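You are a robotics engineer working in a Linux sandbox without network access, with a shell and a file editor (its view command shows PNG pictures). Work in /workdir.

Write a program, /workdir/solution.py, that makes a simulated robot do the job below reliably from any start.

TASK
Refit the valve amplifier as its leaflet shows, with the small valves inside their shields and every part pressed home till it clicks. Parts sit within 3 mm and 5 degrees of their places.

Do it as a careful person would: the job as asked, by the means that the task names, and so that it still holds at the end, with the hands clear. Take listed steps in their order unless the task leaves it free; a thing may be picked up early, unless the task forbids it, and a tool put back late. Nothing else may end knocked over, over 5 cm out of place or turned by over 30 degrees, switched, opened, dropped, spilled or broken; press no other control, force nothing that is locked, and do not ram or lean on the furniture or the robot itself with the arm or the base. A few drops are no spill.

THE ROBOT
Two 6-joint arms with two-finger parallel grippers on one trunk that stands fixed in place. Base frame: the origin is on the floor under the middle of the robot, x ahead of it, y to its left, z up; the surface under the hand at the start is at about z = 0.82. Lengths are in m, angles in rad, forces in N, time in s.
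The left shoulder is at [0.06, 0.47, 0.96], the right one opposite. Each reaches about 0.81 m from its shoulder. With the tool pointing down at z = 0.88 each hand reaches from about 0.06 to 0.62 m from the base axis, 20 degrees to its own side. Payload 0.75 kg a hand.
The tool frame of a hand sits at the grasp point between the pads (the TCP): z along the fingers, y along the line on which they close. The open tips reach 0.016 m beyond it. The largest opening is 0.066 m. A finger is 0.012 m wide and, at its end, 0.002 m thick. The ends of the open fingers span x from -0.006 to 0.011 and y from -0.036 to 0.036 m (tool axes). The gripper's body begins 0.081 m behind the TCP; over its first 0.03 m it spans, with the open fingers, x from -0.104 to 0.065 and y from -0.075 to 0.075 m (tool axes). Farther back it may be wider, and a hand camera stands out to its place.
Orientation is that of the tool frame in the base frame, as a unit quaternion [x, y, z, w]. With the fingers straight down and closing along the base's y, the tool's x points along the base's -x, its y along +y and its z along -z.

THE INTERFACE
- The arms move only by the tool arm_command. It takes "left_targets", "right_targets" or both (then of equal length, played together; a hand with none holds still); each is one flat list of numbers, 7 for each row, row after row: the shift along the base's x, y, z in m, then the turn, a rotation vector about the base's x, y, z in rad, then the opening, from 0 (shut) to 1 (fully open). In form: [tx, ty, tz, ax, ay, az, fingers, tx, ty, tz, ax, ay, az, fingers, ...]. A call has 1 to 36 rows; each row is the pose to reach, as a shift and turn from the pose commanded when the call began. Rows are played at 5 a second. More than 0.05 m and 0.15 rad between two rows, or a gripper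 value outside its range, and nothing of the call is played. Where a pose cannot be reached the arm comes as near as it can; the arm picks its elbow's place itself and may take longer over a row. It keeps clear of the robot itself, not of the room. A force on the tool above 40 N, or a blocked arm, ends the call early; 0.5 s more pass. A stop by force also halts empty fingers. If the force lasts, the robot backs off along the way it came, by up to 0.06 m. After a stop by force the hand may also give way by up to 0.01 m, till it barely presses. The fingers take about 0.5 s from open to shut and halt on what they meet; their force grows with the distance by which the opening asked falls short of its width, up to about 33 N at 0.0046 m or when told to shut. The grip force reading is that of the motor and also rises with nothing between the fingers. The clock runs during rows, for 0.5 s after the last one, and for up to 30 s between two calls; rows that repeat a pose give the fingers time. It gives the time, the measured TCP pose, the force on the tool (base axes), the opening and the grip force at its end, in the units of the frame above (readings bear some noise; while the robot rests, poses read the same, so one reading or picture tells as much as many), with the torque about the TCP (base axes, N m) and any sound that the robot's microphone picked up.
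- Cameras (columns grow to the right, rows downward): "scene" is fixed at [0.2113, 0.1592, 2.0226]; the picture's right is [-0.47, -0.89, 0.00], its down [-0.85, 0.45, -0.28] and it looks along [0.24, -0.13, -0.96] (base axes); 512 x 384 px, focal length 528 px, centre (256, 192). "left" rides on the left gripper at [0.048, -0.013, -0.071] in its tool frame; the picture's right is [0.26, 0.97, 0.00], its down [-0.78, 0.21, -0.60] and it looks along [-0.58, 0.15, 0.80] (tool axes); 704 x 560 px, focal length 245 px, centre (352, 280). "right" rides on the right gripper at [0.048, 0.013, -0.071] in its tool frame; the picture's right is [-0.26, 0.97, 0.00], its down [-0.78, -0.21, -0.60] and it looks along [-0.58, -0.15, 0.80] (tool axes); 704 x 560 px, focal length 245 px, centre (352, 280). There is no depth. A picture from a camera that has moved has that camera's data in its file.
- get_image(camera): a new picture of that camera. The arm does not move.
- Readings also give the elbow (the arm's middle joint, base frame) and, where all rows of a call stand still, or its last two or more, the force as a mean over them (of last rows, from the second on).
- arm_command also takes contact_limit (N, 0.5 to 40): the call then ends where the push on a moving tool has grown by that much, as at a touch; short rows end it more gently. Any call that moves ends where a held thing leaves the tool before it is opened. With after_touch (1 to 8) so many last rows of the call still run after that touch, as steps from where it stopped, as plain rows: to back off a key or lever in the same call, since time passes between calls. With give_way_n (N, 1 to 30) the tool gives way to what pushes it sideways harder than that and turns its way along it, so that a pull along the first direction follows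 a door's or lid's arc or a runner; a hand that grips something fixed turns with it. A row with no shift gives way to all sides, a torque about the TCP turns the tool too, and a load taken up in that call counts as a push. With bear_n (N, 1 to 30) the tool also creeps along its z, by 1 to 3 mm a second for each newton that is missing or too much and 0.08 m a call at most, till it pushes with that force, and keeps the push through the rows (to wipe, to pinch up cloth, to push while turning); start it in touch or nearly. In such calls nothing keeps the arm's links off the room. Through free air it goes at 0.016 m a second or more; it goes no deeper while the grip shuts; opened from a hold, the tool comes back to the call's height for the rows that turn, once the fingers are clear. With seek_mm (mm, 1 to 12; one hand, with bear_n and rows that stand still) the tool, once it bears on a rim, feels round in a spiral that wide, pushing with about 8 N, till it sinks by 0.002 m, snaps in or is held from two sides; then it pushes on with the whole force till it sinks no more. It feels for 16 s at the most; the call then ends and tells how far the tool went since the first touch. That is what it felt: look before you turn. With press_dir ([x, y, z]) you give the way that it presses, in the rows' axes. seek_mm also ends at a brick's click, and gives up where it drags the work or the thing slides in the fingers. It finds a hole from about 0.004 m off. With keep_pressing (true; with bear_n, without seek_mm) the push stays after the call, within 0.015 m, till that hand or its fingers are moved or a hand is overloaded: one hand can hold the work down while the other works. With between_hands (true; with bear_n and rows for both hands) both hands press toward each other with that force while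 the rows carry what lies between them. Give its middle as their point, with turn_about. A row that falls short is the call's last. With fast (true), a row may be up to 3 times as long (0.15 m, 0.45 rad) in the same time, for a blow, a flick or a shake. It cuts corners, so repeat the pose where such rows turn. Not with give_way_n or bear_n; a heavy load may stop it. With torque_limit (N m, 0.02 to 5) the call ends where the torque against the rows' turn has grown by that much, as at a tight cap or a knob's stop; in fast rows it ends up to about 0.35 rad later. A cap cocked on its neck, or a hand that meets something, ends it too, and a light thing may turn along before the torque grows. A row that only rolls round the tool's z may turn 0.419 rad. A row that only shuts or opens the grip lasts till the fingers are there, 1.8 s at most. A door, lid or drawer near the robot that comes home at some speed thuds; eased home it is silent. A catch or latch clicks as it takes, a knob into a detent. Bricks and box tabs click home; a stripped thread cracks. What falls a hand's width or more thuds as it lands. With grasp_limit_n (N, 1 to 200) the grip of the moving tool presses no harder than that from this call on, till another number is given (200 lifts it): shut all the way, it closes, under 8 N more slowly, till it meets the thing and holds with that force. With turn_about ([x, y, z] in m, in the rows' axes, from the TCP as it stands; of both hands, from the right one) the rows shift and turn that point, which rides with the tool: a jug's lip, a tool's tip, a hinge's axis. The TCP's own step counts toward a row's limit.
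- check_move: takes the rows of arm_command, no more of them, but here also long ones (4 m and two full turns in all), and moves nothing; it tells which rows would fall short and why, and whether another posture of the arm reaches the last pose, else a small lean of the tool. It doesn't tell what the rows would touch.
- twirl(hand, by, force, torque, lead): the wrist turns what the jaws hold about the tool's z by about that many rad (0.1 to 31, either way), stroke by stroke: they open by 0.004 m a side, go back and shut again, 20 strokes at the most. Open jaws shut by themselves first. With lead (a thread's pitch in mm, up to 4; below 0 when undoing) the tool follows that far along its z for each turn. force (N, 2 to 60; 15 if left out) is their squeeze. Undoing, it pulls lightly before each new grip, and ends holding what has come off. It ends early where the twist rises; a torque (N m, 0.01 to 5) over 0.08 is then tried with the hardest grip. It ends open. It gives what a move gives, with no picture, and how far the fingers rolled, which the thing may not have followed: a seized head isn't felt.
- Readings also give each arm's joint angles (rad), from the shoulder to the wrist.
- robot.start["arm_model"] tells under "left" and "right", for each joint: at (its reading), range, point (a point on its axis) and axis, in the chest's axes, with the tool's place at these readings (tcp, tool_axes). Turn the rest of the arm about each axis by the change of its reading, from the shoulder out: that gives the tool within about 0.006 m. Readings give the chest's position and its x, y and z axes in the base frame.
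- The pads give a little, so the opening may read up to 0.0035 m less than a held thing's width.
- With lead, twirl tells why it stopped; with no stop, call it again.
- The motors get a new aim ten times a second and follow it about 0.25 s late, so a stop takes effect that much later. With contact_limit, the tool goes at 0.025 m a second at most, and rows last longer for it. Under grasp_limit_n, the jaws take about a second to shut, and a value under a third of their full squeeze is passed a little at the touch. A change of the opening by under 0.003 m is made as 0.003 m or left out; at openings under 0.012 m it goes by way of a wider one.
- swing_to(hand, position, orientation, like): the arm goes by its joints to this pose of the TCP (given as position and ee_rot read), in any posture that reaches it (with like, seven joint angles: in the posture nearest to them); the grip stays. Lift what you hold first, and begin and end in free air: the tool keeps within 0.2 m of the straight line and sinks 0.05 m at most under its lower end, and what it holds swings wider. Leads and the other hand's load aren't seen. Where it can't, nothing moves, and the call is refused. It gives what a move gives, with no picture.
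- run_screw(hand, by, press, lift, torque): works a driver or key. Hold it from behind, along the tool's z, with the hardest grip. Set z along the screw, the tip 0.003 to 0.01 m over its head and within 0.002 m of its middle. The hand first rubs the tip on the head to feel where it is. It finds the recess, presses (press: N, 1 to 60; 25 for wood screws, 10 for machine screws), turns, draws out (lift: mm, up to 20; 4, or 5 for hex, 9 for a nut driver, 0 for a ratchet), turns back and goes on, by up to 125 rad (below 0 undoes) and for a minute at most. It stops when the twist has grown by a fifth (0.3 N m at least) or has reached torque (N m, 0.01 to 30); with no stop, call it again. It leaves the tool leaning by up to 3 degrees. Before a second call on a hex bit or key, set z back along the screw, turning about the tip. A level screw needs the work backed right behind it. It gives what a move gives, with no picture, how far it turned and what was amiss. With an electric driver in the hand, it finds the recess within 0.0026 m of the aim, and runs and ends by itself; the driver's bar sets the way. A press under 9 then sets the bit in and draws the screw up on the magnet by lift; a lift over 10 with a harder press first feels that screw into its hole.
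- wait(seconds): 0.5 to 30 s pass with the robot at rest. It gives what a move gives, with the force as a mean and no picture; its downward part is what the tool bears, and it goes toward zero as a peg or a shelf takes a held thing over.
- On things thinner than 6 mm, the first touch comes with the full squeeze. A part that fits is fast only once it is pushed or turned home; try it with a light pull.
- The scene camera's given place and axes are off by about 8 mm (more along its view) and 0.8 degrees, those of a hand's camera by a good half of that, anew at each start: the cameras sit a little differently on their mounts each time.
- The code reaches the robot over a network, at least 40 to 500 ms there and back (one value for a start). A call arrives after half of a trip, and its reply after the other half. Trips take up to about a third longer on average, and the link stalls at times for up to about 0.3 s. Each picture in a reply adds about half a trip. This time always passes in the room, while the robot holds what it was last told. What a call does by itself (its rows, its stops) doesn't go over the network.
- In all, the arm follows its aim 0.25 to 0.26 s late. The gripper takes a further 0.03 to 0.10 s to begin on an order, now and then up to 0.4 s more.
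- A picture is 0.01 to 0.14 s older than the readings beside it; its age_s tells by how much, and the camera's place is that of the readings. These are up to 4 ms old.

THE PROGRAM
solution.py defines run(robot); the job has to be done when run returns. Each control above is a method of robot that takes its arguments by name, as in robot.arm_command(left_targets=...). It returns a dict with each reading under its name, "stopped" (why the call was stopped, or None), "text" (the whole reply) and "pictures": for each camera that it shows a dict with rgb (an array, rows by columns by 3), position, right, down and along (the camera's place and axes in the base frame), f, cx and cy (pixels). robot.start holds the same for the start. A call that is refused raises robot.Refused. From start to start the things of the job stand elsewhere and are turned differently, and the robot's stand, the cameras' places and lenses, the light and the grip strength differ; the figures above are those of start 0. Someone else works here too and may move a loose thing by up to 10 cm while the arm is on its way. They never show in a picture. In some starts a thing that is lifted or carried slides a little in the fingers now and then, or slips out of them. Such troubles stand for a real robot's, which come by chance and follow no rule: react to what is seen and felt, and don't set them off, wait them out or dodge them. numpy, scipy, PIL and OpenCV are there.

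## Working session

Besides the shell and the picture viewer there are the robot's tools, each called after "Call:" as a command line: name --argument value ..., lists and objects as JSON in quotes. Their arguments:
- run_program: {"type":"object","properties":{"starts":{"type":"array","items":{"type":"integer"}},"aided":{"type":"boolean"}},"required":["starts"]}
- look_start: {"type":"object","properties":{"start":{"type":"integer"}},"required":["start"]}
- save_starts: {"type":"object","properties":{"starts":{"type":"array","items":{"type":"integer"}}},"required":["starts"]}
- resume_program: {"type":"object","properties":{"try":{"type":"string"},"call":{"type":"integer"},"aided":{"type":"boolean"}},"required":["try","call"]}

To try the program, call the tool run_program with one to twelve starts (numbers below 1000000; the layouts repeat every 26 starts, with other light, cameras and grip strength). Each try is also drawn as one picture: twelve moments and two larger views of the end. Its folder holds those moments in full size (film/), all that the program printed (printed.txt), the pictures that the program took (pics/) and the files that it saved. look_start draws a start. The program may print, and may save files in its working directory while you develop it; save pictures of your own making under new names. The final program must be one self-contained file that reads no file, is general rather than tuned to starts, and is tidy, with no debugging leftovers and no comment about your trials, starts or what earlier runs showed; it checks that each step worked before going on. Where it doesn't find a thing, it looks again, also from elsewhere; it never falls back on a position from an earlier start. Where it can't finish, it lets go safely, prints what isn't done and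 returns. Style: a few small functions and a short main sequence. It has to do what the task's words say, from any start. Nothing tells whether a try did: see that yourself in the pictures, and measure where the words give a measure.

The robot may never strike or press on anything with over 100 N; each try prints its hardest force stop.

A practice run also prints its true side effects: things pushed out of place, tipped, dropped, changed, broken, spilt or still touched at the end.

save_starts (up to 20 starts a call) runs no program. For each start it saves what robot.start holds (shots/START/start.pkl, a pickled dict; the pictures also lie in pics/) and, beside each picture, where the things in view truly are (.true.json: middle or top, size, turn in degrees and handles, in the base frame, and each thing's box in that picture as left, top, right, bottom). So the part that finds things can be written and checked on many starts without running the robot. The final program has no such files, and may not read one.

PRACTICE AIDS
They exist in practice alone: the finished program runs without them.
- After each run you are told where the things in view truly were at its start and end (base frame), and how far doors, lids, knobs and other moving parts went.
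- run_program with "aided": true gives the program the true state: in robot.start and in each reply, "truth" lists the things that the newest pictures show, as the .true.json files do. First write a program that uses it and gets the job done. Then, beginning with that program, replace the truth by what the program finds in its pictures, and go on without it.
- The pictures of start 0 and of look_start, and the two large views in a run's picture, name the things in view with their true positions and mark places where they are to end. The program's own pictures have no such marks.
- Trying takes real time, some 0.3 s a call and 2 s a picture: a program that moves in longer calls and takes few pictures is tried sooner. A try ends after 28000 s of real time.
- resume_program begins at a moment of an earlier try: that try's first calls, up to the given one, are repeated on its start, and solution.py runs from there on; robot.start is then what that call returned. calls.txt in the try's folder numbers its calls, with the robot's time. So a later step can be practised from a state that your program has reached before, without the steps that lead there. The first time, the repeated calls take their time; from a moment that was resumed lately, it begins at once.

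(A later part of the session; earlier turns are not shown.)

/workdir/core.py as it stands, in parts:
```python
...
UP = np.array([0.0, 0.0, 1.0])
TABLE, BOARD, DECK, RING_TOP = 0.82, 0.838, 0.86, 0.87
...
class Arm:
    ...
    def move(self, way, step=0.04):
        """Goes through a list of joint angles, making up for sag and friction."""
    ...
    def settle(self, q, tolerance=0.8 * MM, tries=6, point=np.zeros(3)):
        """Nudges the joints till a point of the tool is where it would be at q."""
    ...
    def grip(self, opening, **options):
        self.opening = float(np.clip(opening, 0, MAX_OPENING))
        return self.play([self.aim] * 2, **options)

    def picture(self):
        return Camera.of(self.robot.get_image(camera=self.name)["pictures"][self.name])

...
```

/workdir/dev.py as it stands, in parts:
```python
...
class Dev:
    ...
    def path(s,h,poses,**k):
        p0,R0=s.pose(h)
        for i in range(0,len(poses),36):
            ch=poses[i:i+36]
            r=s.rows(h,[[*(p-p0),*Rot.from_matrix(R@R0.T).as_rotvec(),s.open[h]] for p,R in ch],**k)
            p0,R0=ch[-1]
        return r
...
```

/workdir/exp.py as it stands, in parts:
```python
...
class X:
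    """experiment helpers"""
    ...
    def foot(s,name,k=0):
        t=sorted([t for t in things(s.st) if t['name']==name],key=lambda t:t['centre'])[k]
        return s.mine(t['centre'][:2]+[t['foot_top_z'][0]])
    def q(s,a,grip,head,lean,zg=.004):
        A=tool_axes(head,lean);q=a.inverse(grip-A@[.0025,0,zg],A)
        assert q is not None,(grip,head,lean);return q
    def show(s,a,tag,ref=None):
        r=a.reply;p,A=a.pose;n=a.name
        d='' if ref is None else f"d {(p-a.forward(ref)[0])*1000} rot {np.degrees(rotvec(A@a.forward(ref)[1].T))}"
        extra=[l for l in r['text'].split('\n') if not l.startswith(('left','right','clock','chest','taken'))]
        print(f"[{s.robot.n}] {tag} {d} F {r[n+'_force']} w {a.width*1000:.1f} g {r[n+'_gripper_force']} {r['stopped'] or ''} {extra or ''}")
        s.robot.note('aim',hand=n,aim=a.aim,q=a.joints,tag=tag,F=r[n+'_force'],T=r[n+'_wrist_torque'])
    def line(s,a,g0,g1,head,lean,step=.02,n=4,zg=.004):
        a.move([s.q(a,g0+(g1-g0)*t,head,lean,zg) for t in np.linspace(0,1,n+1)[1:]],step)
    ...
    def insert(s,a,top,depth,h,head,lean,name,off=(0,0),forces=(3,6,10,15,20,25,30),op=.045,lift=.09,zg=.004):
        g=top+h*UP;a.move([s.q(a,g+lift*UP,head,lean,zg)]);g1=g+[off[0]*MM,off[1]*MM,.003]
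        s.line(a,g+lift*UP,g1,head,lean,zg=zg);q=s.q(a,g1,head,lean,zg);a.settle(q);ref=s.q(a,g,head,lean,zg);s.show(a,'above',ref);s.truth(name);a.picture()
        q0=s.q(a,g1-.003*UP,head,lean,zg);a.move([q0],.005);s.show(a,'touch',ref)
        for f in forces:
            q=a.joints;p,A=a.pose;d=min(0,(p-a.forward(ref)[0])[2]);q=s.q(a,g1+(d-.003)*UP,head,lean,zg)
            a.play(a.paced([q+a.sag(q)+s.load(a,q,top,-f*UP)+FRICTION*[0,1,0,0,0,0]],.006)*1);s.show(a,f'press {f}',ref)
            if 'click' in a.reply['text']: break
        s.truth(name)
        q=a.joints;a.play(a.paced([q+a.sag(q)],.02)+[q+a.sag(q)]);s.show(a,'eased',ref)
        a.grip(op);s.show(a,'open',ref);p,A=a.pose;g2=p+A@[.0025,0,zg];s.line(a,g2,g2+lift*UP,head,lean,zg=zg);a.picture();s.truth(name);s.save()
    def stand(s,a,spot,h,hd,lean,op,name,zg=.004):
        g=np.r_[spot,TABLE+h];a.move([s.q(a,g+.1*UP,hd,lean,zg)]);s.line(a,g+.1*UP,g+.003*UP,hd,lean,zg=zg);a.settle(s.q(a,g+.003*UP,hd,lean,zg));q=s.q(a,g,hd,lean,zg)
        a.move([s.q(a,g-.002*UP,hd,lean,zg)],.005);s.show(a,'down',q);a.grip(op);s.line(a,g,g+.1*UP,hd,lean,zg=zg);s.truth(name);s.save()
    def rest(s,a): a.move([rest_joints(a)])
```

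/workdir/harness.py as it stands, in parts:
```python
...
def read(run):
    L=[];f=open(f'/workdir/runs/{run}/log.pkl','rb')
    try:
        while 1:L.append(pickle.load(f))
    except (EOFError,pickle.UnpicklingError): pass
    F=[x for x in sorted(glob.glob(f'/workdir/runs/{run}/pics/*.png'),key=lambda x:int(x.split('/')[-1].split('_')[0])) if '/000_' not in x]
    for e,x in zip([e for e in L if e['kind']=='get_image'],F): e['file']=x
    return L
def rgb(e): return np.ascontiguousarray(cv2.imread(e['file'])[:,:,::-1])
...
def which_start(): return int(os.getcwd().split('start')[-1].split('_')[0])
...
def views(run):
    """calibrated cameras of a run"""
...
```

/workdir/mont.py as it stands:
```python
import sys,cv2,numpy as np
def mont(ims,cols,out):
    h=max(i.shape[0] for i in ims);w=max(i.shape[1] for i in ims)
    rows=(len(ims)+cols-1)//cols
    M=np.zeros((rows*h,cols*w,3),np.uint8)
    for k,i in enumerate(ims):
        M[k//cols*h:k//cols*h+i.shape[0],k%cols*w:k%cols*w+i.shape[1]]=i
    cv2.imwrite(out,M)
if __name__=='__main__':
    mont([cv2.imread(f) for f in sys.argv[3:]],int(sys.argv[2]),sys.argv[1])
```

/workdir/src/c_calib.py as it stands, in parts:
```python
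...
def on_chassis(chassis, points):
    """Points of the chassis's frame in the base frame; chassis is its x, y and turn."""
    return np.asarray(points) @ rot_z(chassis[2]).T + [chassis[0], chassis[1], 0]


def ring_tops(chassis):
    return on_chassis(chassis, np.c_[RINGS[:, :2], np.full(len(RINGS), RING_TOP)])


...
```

View /workdir/v/a.png

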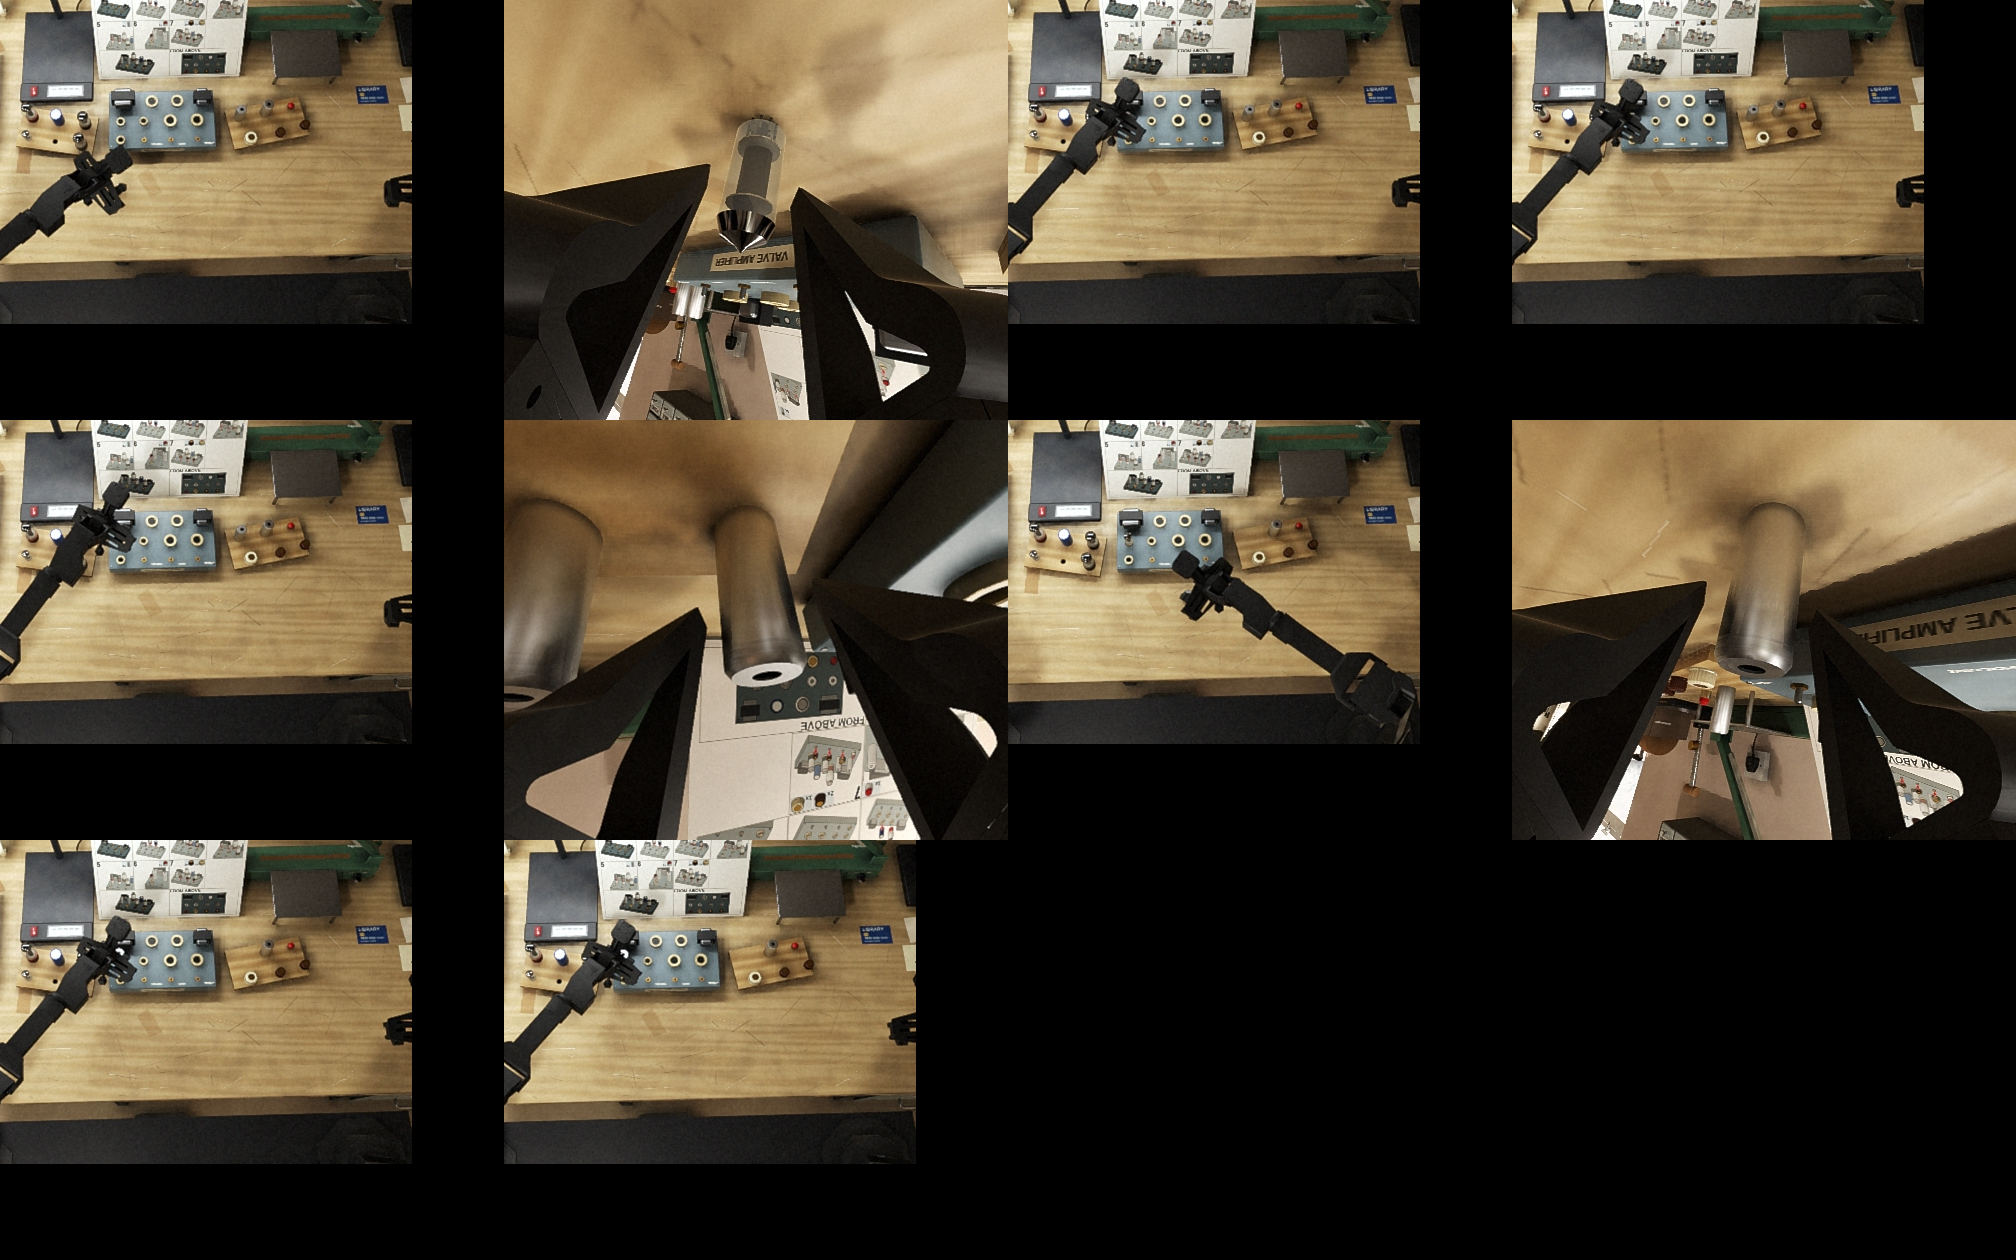

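```bash
cd /workdir; tail -2 runs/011_start42/calls.txt; tail -12 runs/010_start16/calls.txt; python - <<'E'
import re
s=open('harness.py').read()
s=s.replace("""    for e,x in zip([e for e in L if e['kind']=='get_image'],F): e['file']=x""","""    G=[e for e in L if e['kind']=='get_image']
    if len(F)>len(G) and not F[0].split('/')[-1].startswith('00'): F=F[len(F)-len(G):]
    for e,x in zip(G,F): e['file']=x""")
open('harness.py','w').write(s)
E
sed -i "s/if 'click' in a.reply\['text'\]: break/if 'snap' in a.reply['text']: break/" exp.py
cat > solution.py <<'E'
import sys; sys.path.insert(0,'/workdir')
from exp import *
def run(robot):
    st=which_start()
    x=X(robot,{16:('010_start16',36),42:('011_start42',81)}[st]);L,R=x.arms;tops=ring_tops(x.c)
    sp=lambda y:on_chassis(x.c,[-.0588,y,.8735])
    x.rest(L)
    if st==16:
        zg=.009
        def pick(a,g,head,lean,opening):
            a.opening=opening;a.move([x.q(a,g+.1*UP,head,lean,zg)]);x.line(a,g+.1*UP,g,head,lean,zg=zg);q=x.q(a,g,head,lean,zg)
            a.settle(q);a.picture();a.grip(0);x.show(a,'gripped',q);x.line(a,g,g+.1*UP,head,lean,zg=zg);a.picture()
        pick(R,x.foot('brown knob',0)+.012*UP,.3,.45,.04)
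        x.insert(R,sp(-.0908),.007,.012,.7,.45,'brown',zg=zg,op=.04)
        pick(R,x.foot('cream knob',0)+.012*UP,.3,.7,.045)
        x.insert(R,sp(.0485),.007,.012,.85,.7,'cream',zg=zg,off=(0,2),op=.045,lift=.06)
        pick(R,x.foot('red pilot jewel',0)+.018*UP,.2,.5,.035)
        x.stand(R,[.42,-.05],.018,.9,.5,.035,'jewel',zg=zg);x.rest(R)
        pick(L,np.array([.42,-.05,TABLE+.018]),-.95,.5,.035)
        x.insert(L,tops[6],.007,.018,-.7,.5,'jewel',zg=zg,op=.035,off=(1.5,0))
    else:
        x.pick(L,x.foot('small valve',0)+.035*UP,-.3,.6,.036)
        x.insert(L,tops[5],.007,.035,-.9,.6,'small',op=.036,off=(0,2.5),lift=.08,forces=(3,6,10,15,20))
        x.pick(L,x.foot('black-based valve',0)+.05*UP,-1.1,.8,.045)
        x.insert(L,tops[2],.009,.05,-.9,.8,'black-based',off=(3,0),lift=.08,forces=(3,6,10,15,20))
E
```

```text
145 217.8 s get_image
146 218.2 s get_image
104 163.1 s arm_command
105 164.6 s arm_command
106 167.1 s arm_command
107 167.4 s get_image
108 168.0 s get_image
109 171.2 s arm_command
110 173.9 s arm_command
111 175.2 s arm_command
112 175.5 s get_image
113 177.7 s arm_command
114 180.5 s arm_command
115 180.9 s get_image
```

Call:
resume_program --try "010_start16" --call 108 --aided true

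```text
start 16: the program ran to its end; ended at 329 s after 103 calls; force stops 0; side effects: none; picture: runs/012_start16/film.png
truly, at the start (base frame, m): red-based valve middle [0.601, 0.34, 0.878], turned -100.0 degrees; blue capacitor middle [0.589, 0.269, 0.861], turned -100.0 degrees; black-based valve middle [0.577, 0.198, 0.872], turned -100.0 degrees; black-based valve middle [0.52, 0.208, 0.872], turned -100.0 degrees; small valve middle [0.544, 0.35, 0.858], turned -100.0 degrees; small valve middle [0.532, 0.279, 0.858], turned -100.0 degrees; valve shield middle [0.587, -0.212, 0.87], turned -80.0 degrees; valve shield middle [0.599, -0.282, 0.87], turned -80.0 degrees; red pilot jewel middle [0.611, -0.353, 0.846], turned -80.0 degrees; cream knob middle [0.526, -0.239, 0.847], turned 154.0 degrees; brown knob middle [0.54, -0.319, 0.847], turned 43.0 degrees; brown knob middle [0.559, -0.387, 0.847], turned -112.0 degrees; padded envelope middle [0.35, -0.81, 0.827], turned -88.0 degrees; thank-you card middle [0.58, -0.71, 0.82], turned -90.0 degrees; postal scale power switch middle [0.524, 0.645, 0.851], turned to -10.0 degrees (shut -10.0, open 10.0); postal scale tare button middle [0.525, 0.48, 0.849], slid to -0.0 (shut 0.0, open 0.003)
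truly, at the end (base frame, m): red-based valve middle [0.601, 0.341, 0.878], turned -100.0 degrees; blue capacitor middle [0.589, 0.27, 0.861], turned -100.0 degrees; black-based valve middle [0.576, 0.199, 0.872], turned -100.0 degrees; black-based valve middle [0.587, -0.074, 0.886], turned -159.0 degrees; small valve middle [0.544, 0.351, 0.858], turned -100.0 degrees; valve shield middle [0.587, -0.211, 0.87], turned -80.0 degrees; valve shield middle [0.599, -0.282, 0.87], turned -80.0 degrees; red pilot jewel middle [0.522, 0.103, 0.882], turned -28.0 degrees; cream knob middle [0.523, 0.043, 0.874], turned -173.0 degrees; brown knob middle [0.522, -0.097, 0.874], turned 70.0 degrees; brown knob middle [0.559, -0.387, 0.847], turned -112.0 degrees; amplifier chassis middle [0.58, -0.005, 0.864], turned -90.0 degrees; valve board middle [0.56, 0.275, 0.829], turned -100.0 degrees; barcode scanner power switch middle [0.674, 0.34, 0.843], turned to -10.0 degrees (shut -10.0, open 10.0); amplifier leaflet middle [0.81, -0.03, 0.953], turned -90.0 degrees; barcode scanner middle [0.789, 0.28, 0.972], turned -90.0 degrees
truly, parts that move: postal scale power switch turns from -10 (shut) to 10 (open) degrees: -10 at the start, -10 to -10 on the way, -10 at the end; postal scale tare button slides from 0 (shut) to 3 (open) mm: -0 at the start, -0 to -0 on the way, -0 at the end; impulse sealer arm turns from -48 (shut) to 0 (open) degrees: -48 at the start, -48 to -48 on the way, -48 at the end; impulse sealer timer dial turns from 0 (shut) to 120 (open) degrees: 0 at the start, 0 to 0 on the way, 0 at the end; barcode scanner power switch turns from -10 (shut) to 10 (open) degrees: -10 at the start, -10 to -10 on the way, -10 at the end
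[0.865, 0.883]
    brown knob [ -21. -382.  847.] 0 [0.838, 0.856]
saved at call 28
[37] gripped d [-0.11 -0.05  0.74] rot [ 0.29  0.09 -0.37] F [3.3, 3.6, 0.8] w 29.7 g 32.2  
[45] above d [0.62 1.87 3.07] rot [-0.1  -0.18  0.11] F [4.4, 4.1, -0.8] w 29.7 g 31.1  
    cream knob [-57.  50. 889.] 1 [0.88, 0.898]
[48] touch d [0.47 1.44 0.87] rot [-0.02 -0.1  -0.03] F [6.1, 6.0, -0.8] w 29.7 g 31.7  
[49] press 3 d [ 0.01  0.22 -2.19] rot [-0.3   0.2  -0.18] F [-5.0, -6.3, 3.2] w 29.7 g 31.8  
[50] press 6 d [  0.91  -0.71 -10.59] rot [-0.88  0.25 -0.13] F [-1.1, -3.8, 2.6] w 29.7 g 31.7  
[51] press 10 d [  1.81   0.11 -11.1 ] rot [-0.35  0.05 -0.03] F [-3.5, -5.1, 14.3] w 29.7 g 32.2  
[52] press 15 d [  2.03   0.12 -11.3 ] rot [-0.19  0.05 -0.06] F [-3.5, -5.9, 19.4] w 29.7 g 32.0  
[53] press 20 d [  1.66  -0.39 -12.67] rot [-0.39  0.18 -0.03] F [-9.1, -10.9, 22.1] w 29.7 g 32.1  ['heard: snap']
    cream knob [-57.  48. 874.] 0 [0.865, 0.883]
[55] eased d [  1.13  -0.56 -12.15] rot [-0.63  0.25  0.13] F [-1.6, -1.4, -2.6] w 29.5 g 31.8  
[56] open d [  1.18   0.68 -11.24] rot [-0.23  0.26  0.15] F [2.3, 3.6, -0.2] w 44.7 g 0.1  
    cream knob [-57.  48. 874.] 0 [0.865, 0.883]
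saved at call 59
[64] gripped d [ 0.35  0.68 -0.08] rot [ 0.24 -0.17  0.34] F [-6.4, -2.7, 0.0] w 17.5 g 32.1  
[70] down d [ 1.03  0.38 -0.54] rot [ 0.15 -0.15  0.23] F [-3.0, -2.9, 1.4] w 17.6 g 32.4  
    red pilot jewel [-159.  -42.  835.] 0 [0.82, 0.851]
saved at call 73
[84] gripped d [-1.78 -0.52 -2.72] rot [-0.21  0.43 -0.41] F [6.0, -8.9, -0.3] w 17.6 g 31.7  
[90] above d [ 1.44 -0.27  3.53] rot [0.09 0.01 0.18] F [-6.2, 4.4, 0.1] w 17.6 g 32.2  
    red pilot jewel [-56. 108. 891.] 1 [0.875, 0.907]
[93] touch d [ 1.07 -0.87  1.41] rot [-0.39 -0.05  0.13] F [0.6, -1.2, 2.0] w 17.6 g 32.0  
[94] press 3 d [ 0.5   0.24 -1.9 ] rot [0.14 0.19 0.02] F [-1.9, 1.3, 1.4] w 17.6 g 32.2  
[95] press 6 d [-0.3   0.36 -4.74] rot [0.19 0.51 0.09] F [-0.6, 0.9, 5.6] w 17.6 g 32.5  
[96] press 10 d [ 0.86 -0.28 -5.02] rot [0.13 0.27 0.05] F [-1.7, 0.4, 12.0] w 17.6 g 31.9  
[97] press 15 d [ 0.54  0.02 -6.21] rot [0.13 0.27 0.02] F [-7.0, 4.8, 18.2] w 17.6 g 32.0  ['heard: snap']
    red pilot jewel [-58. 108. 882.] 0 [0.866, 0.897]
[99] eased d [ 0.26 -0.08 -6.11] rot [ 0.29  0.29 -0.02] F [4.1, -3.0, 0.2] w 17.6 g 32.1  
[100] open d [ 0.46  0.1  -6.1 ] rot [ 0.46  0.16 -0.1 ] F [4.4, -2.9, -1.5] w 34.6 g 0.0  
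    red pilot jewel [-58. 108. 882.] 0 [0.866, 0.897]
saved at call 103
```

Call:
resume_program --try "011_start42" --call 146 --aided true

```text
start 42: the program ran to its end; ended at 310 s after 66 calls; force stops 0; side effects: none; picture: runs/013_start42/film.png
truly, at the start (base frame, m): red-based valve middle [0.601, 0.34, 0.878], turned -100.0 degrees; blue capacitor middle [0.589, 0.269, 0.861], turned -100.0 degrees; black-based valve middle [0.577, 0.198, 0.872], turned -100.0 degrees; black-based valve middle [0.52, 0.208, 0.872], turned -100.0 degrees; small valve middle [0.544, 0.35, 0.858], turned -100.0 degrees; small valve middle [0.532, 0.279, 0.858], turned -100.0 degrees; valve shield middle [0.587, -0.212, 0.87], turned -80.0 degrees; valve shield middle [0.599, -0.282, 0.87], turned -80.0 degrees; red pilot jewel middle [0.611, -0.353, 0.846], turned -80.0 degrees; cream knob middle [0.526, -0.239, 0.847], turned 154.0 degrees; brown knob middle [0.54, -0.319, 0.847], turned 43.0 degrees; brown knob middle [0.559, -0.387, 0.847], turned -112.0 degrees; amplifier chassis middle [0.58, -0.005, 0.864], turned -90.0 degrees; valve board middle [0.56, 0.274, 0.829], turned -100.0 degrees; knob board middle [0.571, -0.287, 0.829], turned -80.0 degrees
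truly, at the end (base frame, m): red-based valve middle [0.601, 0.341, 0.878], turned -100.0 degrees; blue capacitor middle [0.588, 0.27, 0.861], turned -100.0 degrees; black-based valve middle [0.576, 0.199, 0.872], turned -100.0 degrees; black-based valve middle [0.412, -0.011, 0.835], turned -158.0 degrees; small valve middle [0.544, 0.35, 0.858], turned -100.0 degrees; valve shield middle [0.599, -0.282, 0.87], turned -80.0 degrees; red pilot jewel middle [0.611, -0.353, 0.846], turned -80.0 degrees; cream knob middle [0.526, -0.239, 0.847], turned 154.0 degrees; brown knob middle [0.54, -0.319, 0.847], turned 43.0 degrees; brown knob middle [0.559, -0.387, 0.847], turned -112.0 degrees; amplifier chassis middle [0.577, -0.003, 0.864], turned -89.0 degrees; amplifier leaflet middle [0.81, -0.03, 0.953], turned -90.0 degrees; knob board middle [0.571, -0.287, 0.829], turned -80.0 degrees; valve board middle [0.56, 0.275, 0.829], turned -100.0 degrees; padded envelope middle [0.35, -0.81, 0.827], turned -88.0 degrees; barcode scanner middle [0.789, 0.28, 0.972], turned -90.0 degrees
truly, parts that move: barcode scanner power switch turns from -10 (shut) to 10 (open) degrees: -10 at the start, -10 to -10 on the way, -10 at the end; postal scale tare button slides from 0 (shut) to 3 (open) mm: -0 at the start, -0 to -0 on the way, -0 at the end; postal scale power switch turns from -10 (shut) to 10 (open) degrees: -10 at the start, -10 to -10 on the way, -10 at the end; tape gun tape roll turns from 0 (shut) to 360 (open) degrees: 0 at the start, 0 to 0 on the way, 0 at the end
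 -0.06 -0.02] F [4.5, -3.0, -2.3] w 0.0 g 24.4  
    small valve [-36. 355. 858.] 0 [0.831, 0.885]
[21] touch d [-0.77  1.77  1.53] rot [ 0.07 -0.04 -0.21] F [9.7, -6.4, 1.1] w 0.0 g 23.8  
[22] press 3 d [-2.08  2.38 -2.18] rot [ 0.12  0.14 -0.18] F [1.9, -1.2, 3.1] w 0.0 g 24.9  
[23] press 6 d [ -4.64   4.66 -16.46] rot [ 1.16  1.36 -0.19] F [-5.9, 2.8, 0.2] w 0.0 g 24.2  
[24] press 10 d [ -3.42   2.58 -26.13] rot [ 0.7   0.87 -0.01] F [-6.9, 4.6, 8.6] w 0.0 g 24.3  
[25] press 15 d [ -2.25   0.82 -27.39] rot [ 0.21  0.06 -0.35] F [-4.6, 3.5, 19.0] w 0.0 g 24.8  
[26] press 20 d [ -1.95   0.82 -27.49] rot [ 0.17  0.11 -0.26] F [-7.6, 6.4, 27.0] w 0.0 g 24.2  
    small valve [-36. 355. 858.] 0 [0.831, 0.885]
[28] eased d [ -2.55   0.72 -27.29] rot [ 0.1   0.1  -0.22] F [-1.8, 0.7, -0.3] w 0.0 g 23.8  
[29] open d [ -0.86   1.95 -24.52] rot [-0.26 -0.43  0.18] F [1.3, -1.5, 1.3] w 8.9 g 0.0  ['heard: pop']
    small valve [-36. 355. 858.] 0 [0.831, 0.885]
saved at call 32
[34] at d [-1.51  0.3  -0.59] rot [-0.03 -0.27 -0.32] F [0.1, 1.0, 1.4] w 45.0 g 0.0  
[40] settled d [1.14 0.13 0.27] rot [ 0.1  -0.26  0.22] F [6.0, -1.7, -2.1] w 45.0 g 0.0  
[42] gripped d [ 0.07  0.66 -0.99] rot [ 0.58 -0.28 -0.19] F [5.8, -0.6, -0.2] w 27.4 g 31.1  
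[43] lifted  F [1.0, -0.2, -5.0] w 27.4 g 31.2  
[52] above d [3.05 0.62 0.97] rot [-0.3   0.01  0.13] F [10.4, -9.3, 1.3] w 27.4 g 31.7  
    black-based valve [ -4. 204. 872.] 0 [0.829, 0.915]
    black-based valve [ -6. -20. 916.] 1 [0.873, 0.96]
[55] touch d [3.13 0.29 0.99] rot [-0.32 -0.27  0.14] F [-9.3, 7.1, 0.3] w 27.4 g 30.9  
[56] press 3 d [2.76 0.59 1.  ] rot [ 0.05 -0.32 -0.01] F [-7.1, 7.6, 2.9] w 27.4 g 31.3  
[57] press 6 d [3.04 0.3  0.9 ] rot [ 0.17 -0.36 -0.13] F [-7.2, 6.4, 6.8] w 27.4 g 31.2  
[58] press 10 d [ 3.42 -0.    0.7 ] rot [ 0.01 -0.37 -0.1 ] F [1.0, -0.6, 12.8] w 27.4 g 30.2  
[59] press 15 d [ 3.43 -0.1   0.68] rot [ 0.02 -0.44 -0.22] F [-2.2, 1.9, 17.5] w 27.4 g 31.0  
[60] press 20 d [ 3.39 -0.42  0.51] rot [ 0.03 -0.65 -0.25] F [-7.9, 6.9, 20.0] w 27.4 g 31.2  
    black-based valve [ -4. 204. 872.] 0 [0.829, 0.915]
    black-based valve [ -6. -22. 916.] 0 [0.873, 0.959]
[62] eased d [ 3.52 -1.18  0.67] rot [-0.39 -1.15  0.01] F [10.1, -8.7, 2.5] w 27.4 g 30.8  
[63] open d [ 3.17 -0.19 -0.41] rot [ 0.31 -1.25 -0.09] F [4.0, -4.5, 0.5] w 45.2 g 0.1  
    black-based valve [ -4. 204. 872.] 0 [0.829, 0.915]
    black-based valve [-168.   -6.  835.] 92 [0.812, 0.859]
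saved at call 66
```

```bash
cd /workdir; cut -c1-130 runs/012_start16/printed.txt | grep -v "brown knob \[ -21\|brown knob \[-21" | head -50; echo; cut -c1-130 runs/013_start42/printed.txt | head -16
```

```text
saved at call 0
[6] gripped d [0.48 0.49 0.48] rot [ 0.   -0.1   0.11] F [-3.2, -0.8, 0.8] w 22.8 g 31.8  
[14] above d [-0.35  0.14  3.12] rot [-0.32 -0.1   0.08] F [0.6, -1.0, -3.6] w 22.8 g 31.9  
    brown knob [-60. -92. 887.] 0 [0.878, 0.896]
[17] touch d [-0.79  0.65  0.74] rot [-0.03 -0.17  0.24] F [0.4, 1.2, 1.3] w 22.8 g 32.1  
[18] press 3 d [-0.68  0.64  0.53] rot [-0.04 -0.24  0.34] F [-3.2, -2.2, 3.4] w 22.8 g 32.3  
[19] press 6 d [ 0.21  0.28 -0.29] rot [-0.22 -0.17  0.08] F [-2.3, -1.7, 5.9] w 22.8 g 32.0  
[20] press 10 d [ 0.7   0.15 -0.73] rot [ 0.12  0.03 -0.  ] F [-1.9, -1.4, 11.7] w 22.8 g 32.5  
[21] press 15 d [ 0.65 -0.11 -9.57] rot [-0.41  0.48  0.09] F [1.3, 0.3, 10.2] w 22.7 g 32.6  
[22] press 20 d [  1.47  -0.13 -10.96] rot [-0.13  0.13 -0.23] F [-1.7, -1.8, 24.0] w 22.7 g 31.7  ['heard: snap']
    brown knob [-58. -92. 874.] 0 [0.865, 0.883]
[24] eased d [  1.08  -0.15 -10.47] rot [-0.31  0.06 -0.08] F [-0.7, -0.3, 2.5] w 22.7 g 31.8  
[25] open d [  1.08  -0.15 -10.47] rot [-0.31  0.06 -0.08] F [0.7, 1.2, -0.2] w 39.8 g 0.1  
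    brown knob [-58. -92. 874.] 0 [0.865, 0.883]
saved at call 28
[37] gripped d [-0.11 -0.05  0.74] rot [ 0.29  0.09 -0.37] F [3.3, 3.6, 0.8] w 29.7 g 32.2  
[45] above d [0.62 1.87 3.07] rot [-0.1  -0.18  0.11] F [4.4, 4.1, -0.8] w 29.7 g 31.1  
    cream knob [-57.  50. 889.] 1 [0.88, 0.898]
[48] touch d [0.47 1.44 0.87] rot [-0.02 -0.1  -0.03] F [6.1, 6.0, -0.8] w 29.7 g 31.7  
[49] press 3 d [ 0.01  0.22 -2.19] rot [-0.3   0.2  -0.18] F [-5.0, -6.3, 3.2] w 29.7 g 31.8  
[50] press 6 d [  0.91  -0.71 -10.59] rot [-0.88  0.25 -0.13] F [-1.1, -3.8, 2.6] w 29.7 g 31.7  
[51] press 10 d [  1.81   0.11 -11.1 ] rot [-0.35  0.05 -0.03] F [-3.5, -5.1, 14.3] w 29.7 g 32.2  
[52] press 15 d [  2.03   0.12 -11.3 ] rot [-0.19  0.05 -0.06] F [-3.5, -5.9, 19.4] w 29.7 g 32.0  
[53] press 20 d [  1.66  -0.39 -12.67] rot [-0.39  0.18 -0.03] F [-9.1, -10.9, 22.1] w 29.7 g 32.1  ['heard: snap']
    cream knob [-57.  48. 874.] 0 [0.865, 0.883]
[55] eased d [  1.13  -0.56 -12.15] rot [-0.63  0.25  0.13] F [-1.6, -1.4, -2.6] w 29.5 g 31.8  
[56] open d [  1.18   0.68 -11.24] rot [-0.23  0.26  0.15] F [2.3, 3.6, -0.2] w 44.7 g 0.1  
    cream knob [-57.  48. 874.] 0 [0.865, 0.883]
saved at call 59
[64] gripped d [ 0.35  0.68 -0.08] rot [ 0.24 -0.17  0.34] F [-6.4, -2.7, 0.0] w 17.5 g 32.1  
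[70] down d [ 1.03  0.38 -0.54] rot [ 0.15 -0.15  0.23] F [-3.0, -2.9, 1.4] w 17.6 g 32.4  
    red pilot jewel [-159.  -42.  835.] 0 [0.82, 0.851]
saved at call 73
[84] gripped d [-1.78 -0.52 -2.72] rot [-0.21  0.43 -0.41] F [6.0, -8.9, -0.3] w 17.6 g 31.7  
[90] above d [ 1.44 -0.27  3.53] rot [0.09 0.01 0.18] F [-6.2, 4.4, 0.1] w 17.6 g 32.2  
    red pilot jewel [-56. 108. 891.] 1 [0.875, 0.907]
[93] touch d [ 1.07 -0.87  1.41] rot [-0.39 -0.05  0.13] F [0.6, -1.2, 2.0] w 17.6 g 32.0  
[94] press 3 d [ 0.5   0.24 -1.9 ] rot [0.14 0.19 0.02] F [-1.9, 1.3, 1.4] w 17.6 g 32.2  
[95] press 6 d [-0.3   0.36 -4.74] rot [0.19 0.51 0.09] F [-0.6, 0.9, 5.6] w 17.6 g 32.5  
[96] press 10 d [ 0.86 -0.28 -5.02] rot [0.13 0.27 0.05] F [-1.7, 0.4, 12.0] w 17.6 g 31.9  
[97] press 15 d [ 0.54  0.02 -6.21] rot [0.13 0.27 0.02] F [-7.0, 4.8, 18.2] w 17.6 g 32.0  ['heard: snap']
    red pilot jewel [-58. 108. 882.] 0 [0.866, 0.897]
[99] eased d [ 0.26 -0.08 -6.11] rot [ 0.29  0.29 -0.02] F [4.1, -3.0, 0.2] w 17.6 g 32.1  
[100] open d [ 0.46  0.1  -6.1 ] rot [ 0.46  0.16 -0.1 ] F [4.4, -2.9, -1.5] w 34.6 g 0.0  
    red pilot jewel [-58. 108. 882.] 0 [0.866, 0.897]
saved at call 103

saved at call 0
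[3] at d [-1.24  1.17 -0.09] rot [-0.06 -0.11  0.07] F [1.0, -0.4, 2.6] w 35.5 g 0.1  
[9] settled d [-0.17 -0.69  0.29] rot [ 0.12 -0.06 -0.52] F [4.5, -2.6, -2.2] w 35.5 g 0.1  
[11] gripped d [-1.31  0.65 -0.32] rot [ 0.52  0.3  -0.45] F [1.8, -0.6, -2.2] w 0.0 g 24.4  
[12] lifted  F [-0.7, 0.8, -3.9] w 0.0 g 24.3  
[18] above d [-0.14  2.05  2.85] rot [ 0.17 -0.06 -0.02] F [4.5, -3.0, -2.3] w 0.0 g 24.4  
    small valve [-36. 355. 858.] 0 [0.831, 0.885]
[21] touch d [-0.77  1.77  1.53] rot [ 0.07 -0.04 -0.21] F [9.7, -6.4, 1.1] w 0.0 g 23.8  
[22] press 3 d [-2.08  2.38 -2.18] rot [ 0.12  0.14 -0.18] F [1.9, -1.2, 3.1] w 0.0 g 24.9  
[23] press 6 d [ -4.64   4.66 -16.46] rot [ 1.16  1.36 -0.19] F [-5.9, 2.8, 0.2] w 0.0 g 24.2  
[24] press 10 d [ -3.42   2.58 -26.13] rot [ 0.7   0.87 -0.01] F [-6.9, 4.6, 8.6] w 0.0 g 24.3  
[25] press 15 d [ -2.25   0.82 -27.39] rot [ 0.21  0.06 -0.35] F [-4.6, 3.5, 19.0] w 0.0 g 24.8  
[26] press 20 d [ -1.95   0.82 -27.49] rot [ 0.17  0.11 -0.26] F [-7.6, 6.4, 27.0] w 0.0 g 24.2  
    small valve [-36. 355. 858.] 0 [0.831, 0.885]
[28] eased d [ -2.55   0.72 -27.29] rot [ 0.1   0.1  -0.22] F [-1.8, 0.7, -0.3] w 0.0 g 23.8  
[29] open d [ -0.86   1.95 -24.52] rot [-0.26 -0.43  0.18] F [1.3, -1.5, 1.3] w 8.9 g 0.0  ['heard: pop']
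```

```bash
cd /workdir; python - <<'E'
from harness import *
seen={}
for run in ['009_start16','009_start42','010_start16','011_start42','012_start16','013_start42']:
    for e in read(run):
        T=e.get('r',{}).get('truth')
        if T:
            for t in (T if isinstance(T,list) else T['things']):
                if 'size' in t and not any(w in t['name'] for w in('valve','knob','jewel','capac')): seen[t['name']]=t
for t in seen.values(): print(t['name'],(np.array(t['centre'])-[.58,-.005,0])*1000,t['size'],t['yaw'],t.get('tilt'),t.get('foot_top_z'))
V=views('009_start42');print(len(V),[v['h'] for v in V])
import core
from mont import mont
ims=[]
for v in (V[1],V[9]):
    ims.append(v['cam'].rgb[::-1,::-1,::-1].copy())
mont(ims,2,'v/a.png')
E
```

```text
padded envelope [-230. -805.  827.] [0.16, 0.22, 0.013] -88.0 0 [0.82, 0.833]
thank-you card [   0. -705.  820.] [0.105, 0.074, 0.0] -90.0 0 [0.82, 0.82]
amplifier chassis [ -3.   2. 864.] [0.28, 0.16, 0.088] -89.0 0 [0.82, 0.908]
barcode scanner [209. 285. 972.] [0.2, 0.282, 0.305] -90.0 0 [0.82, 1.125]
amplifier leaflet [230. -25. 953.] [0.39, 0.193, 0.265] -90.0 0 [0.82, 1.085]
postal scale [ 70. 565. 843.] [0.235, 0.31, 0.046] -90.0 0 [0.82, 0.866]
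plastic card [  70. -585.  820.] [0.086, 0.054, 0.001] -90.0 0 [0.82, 0.821]
impulse sealer [ 210. -425.  870.] [0.37, 0.22, 0.1] -90.0 0 [0.82, 0.92]
22 ['left', 'left', 'left', 'left', 'left', 'left', 'left', 'left', 'right', 'right', 'right', 'right', 'right', 'right', 'right', 'right', 'left', 'left', 'scene', 'scene', 'left', 'scene']
```

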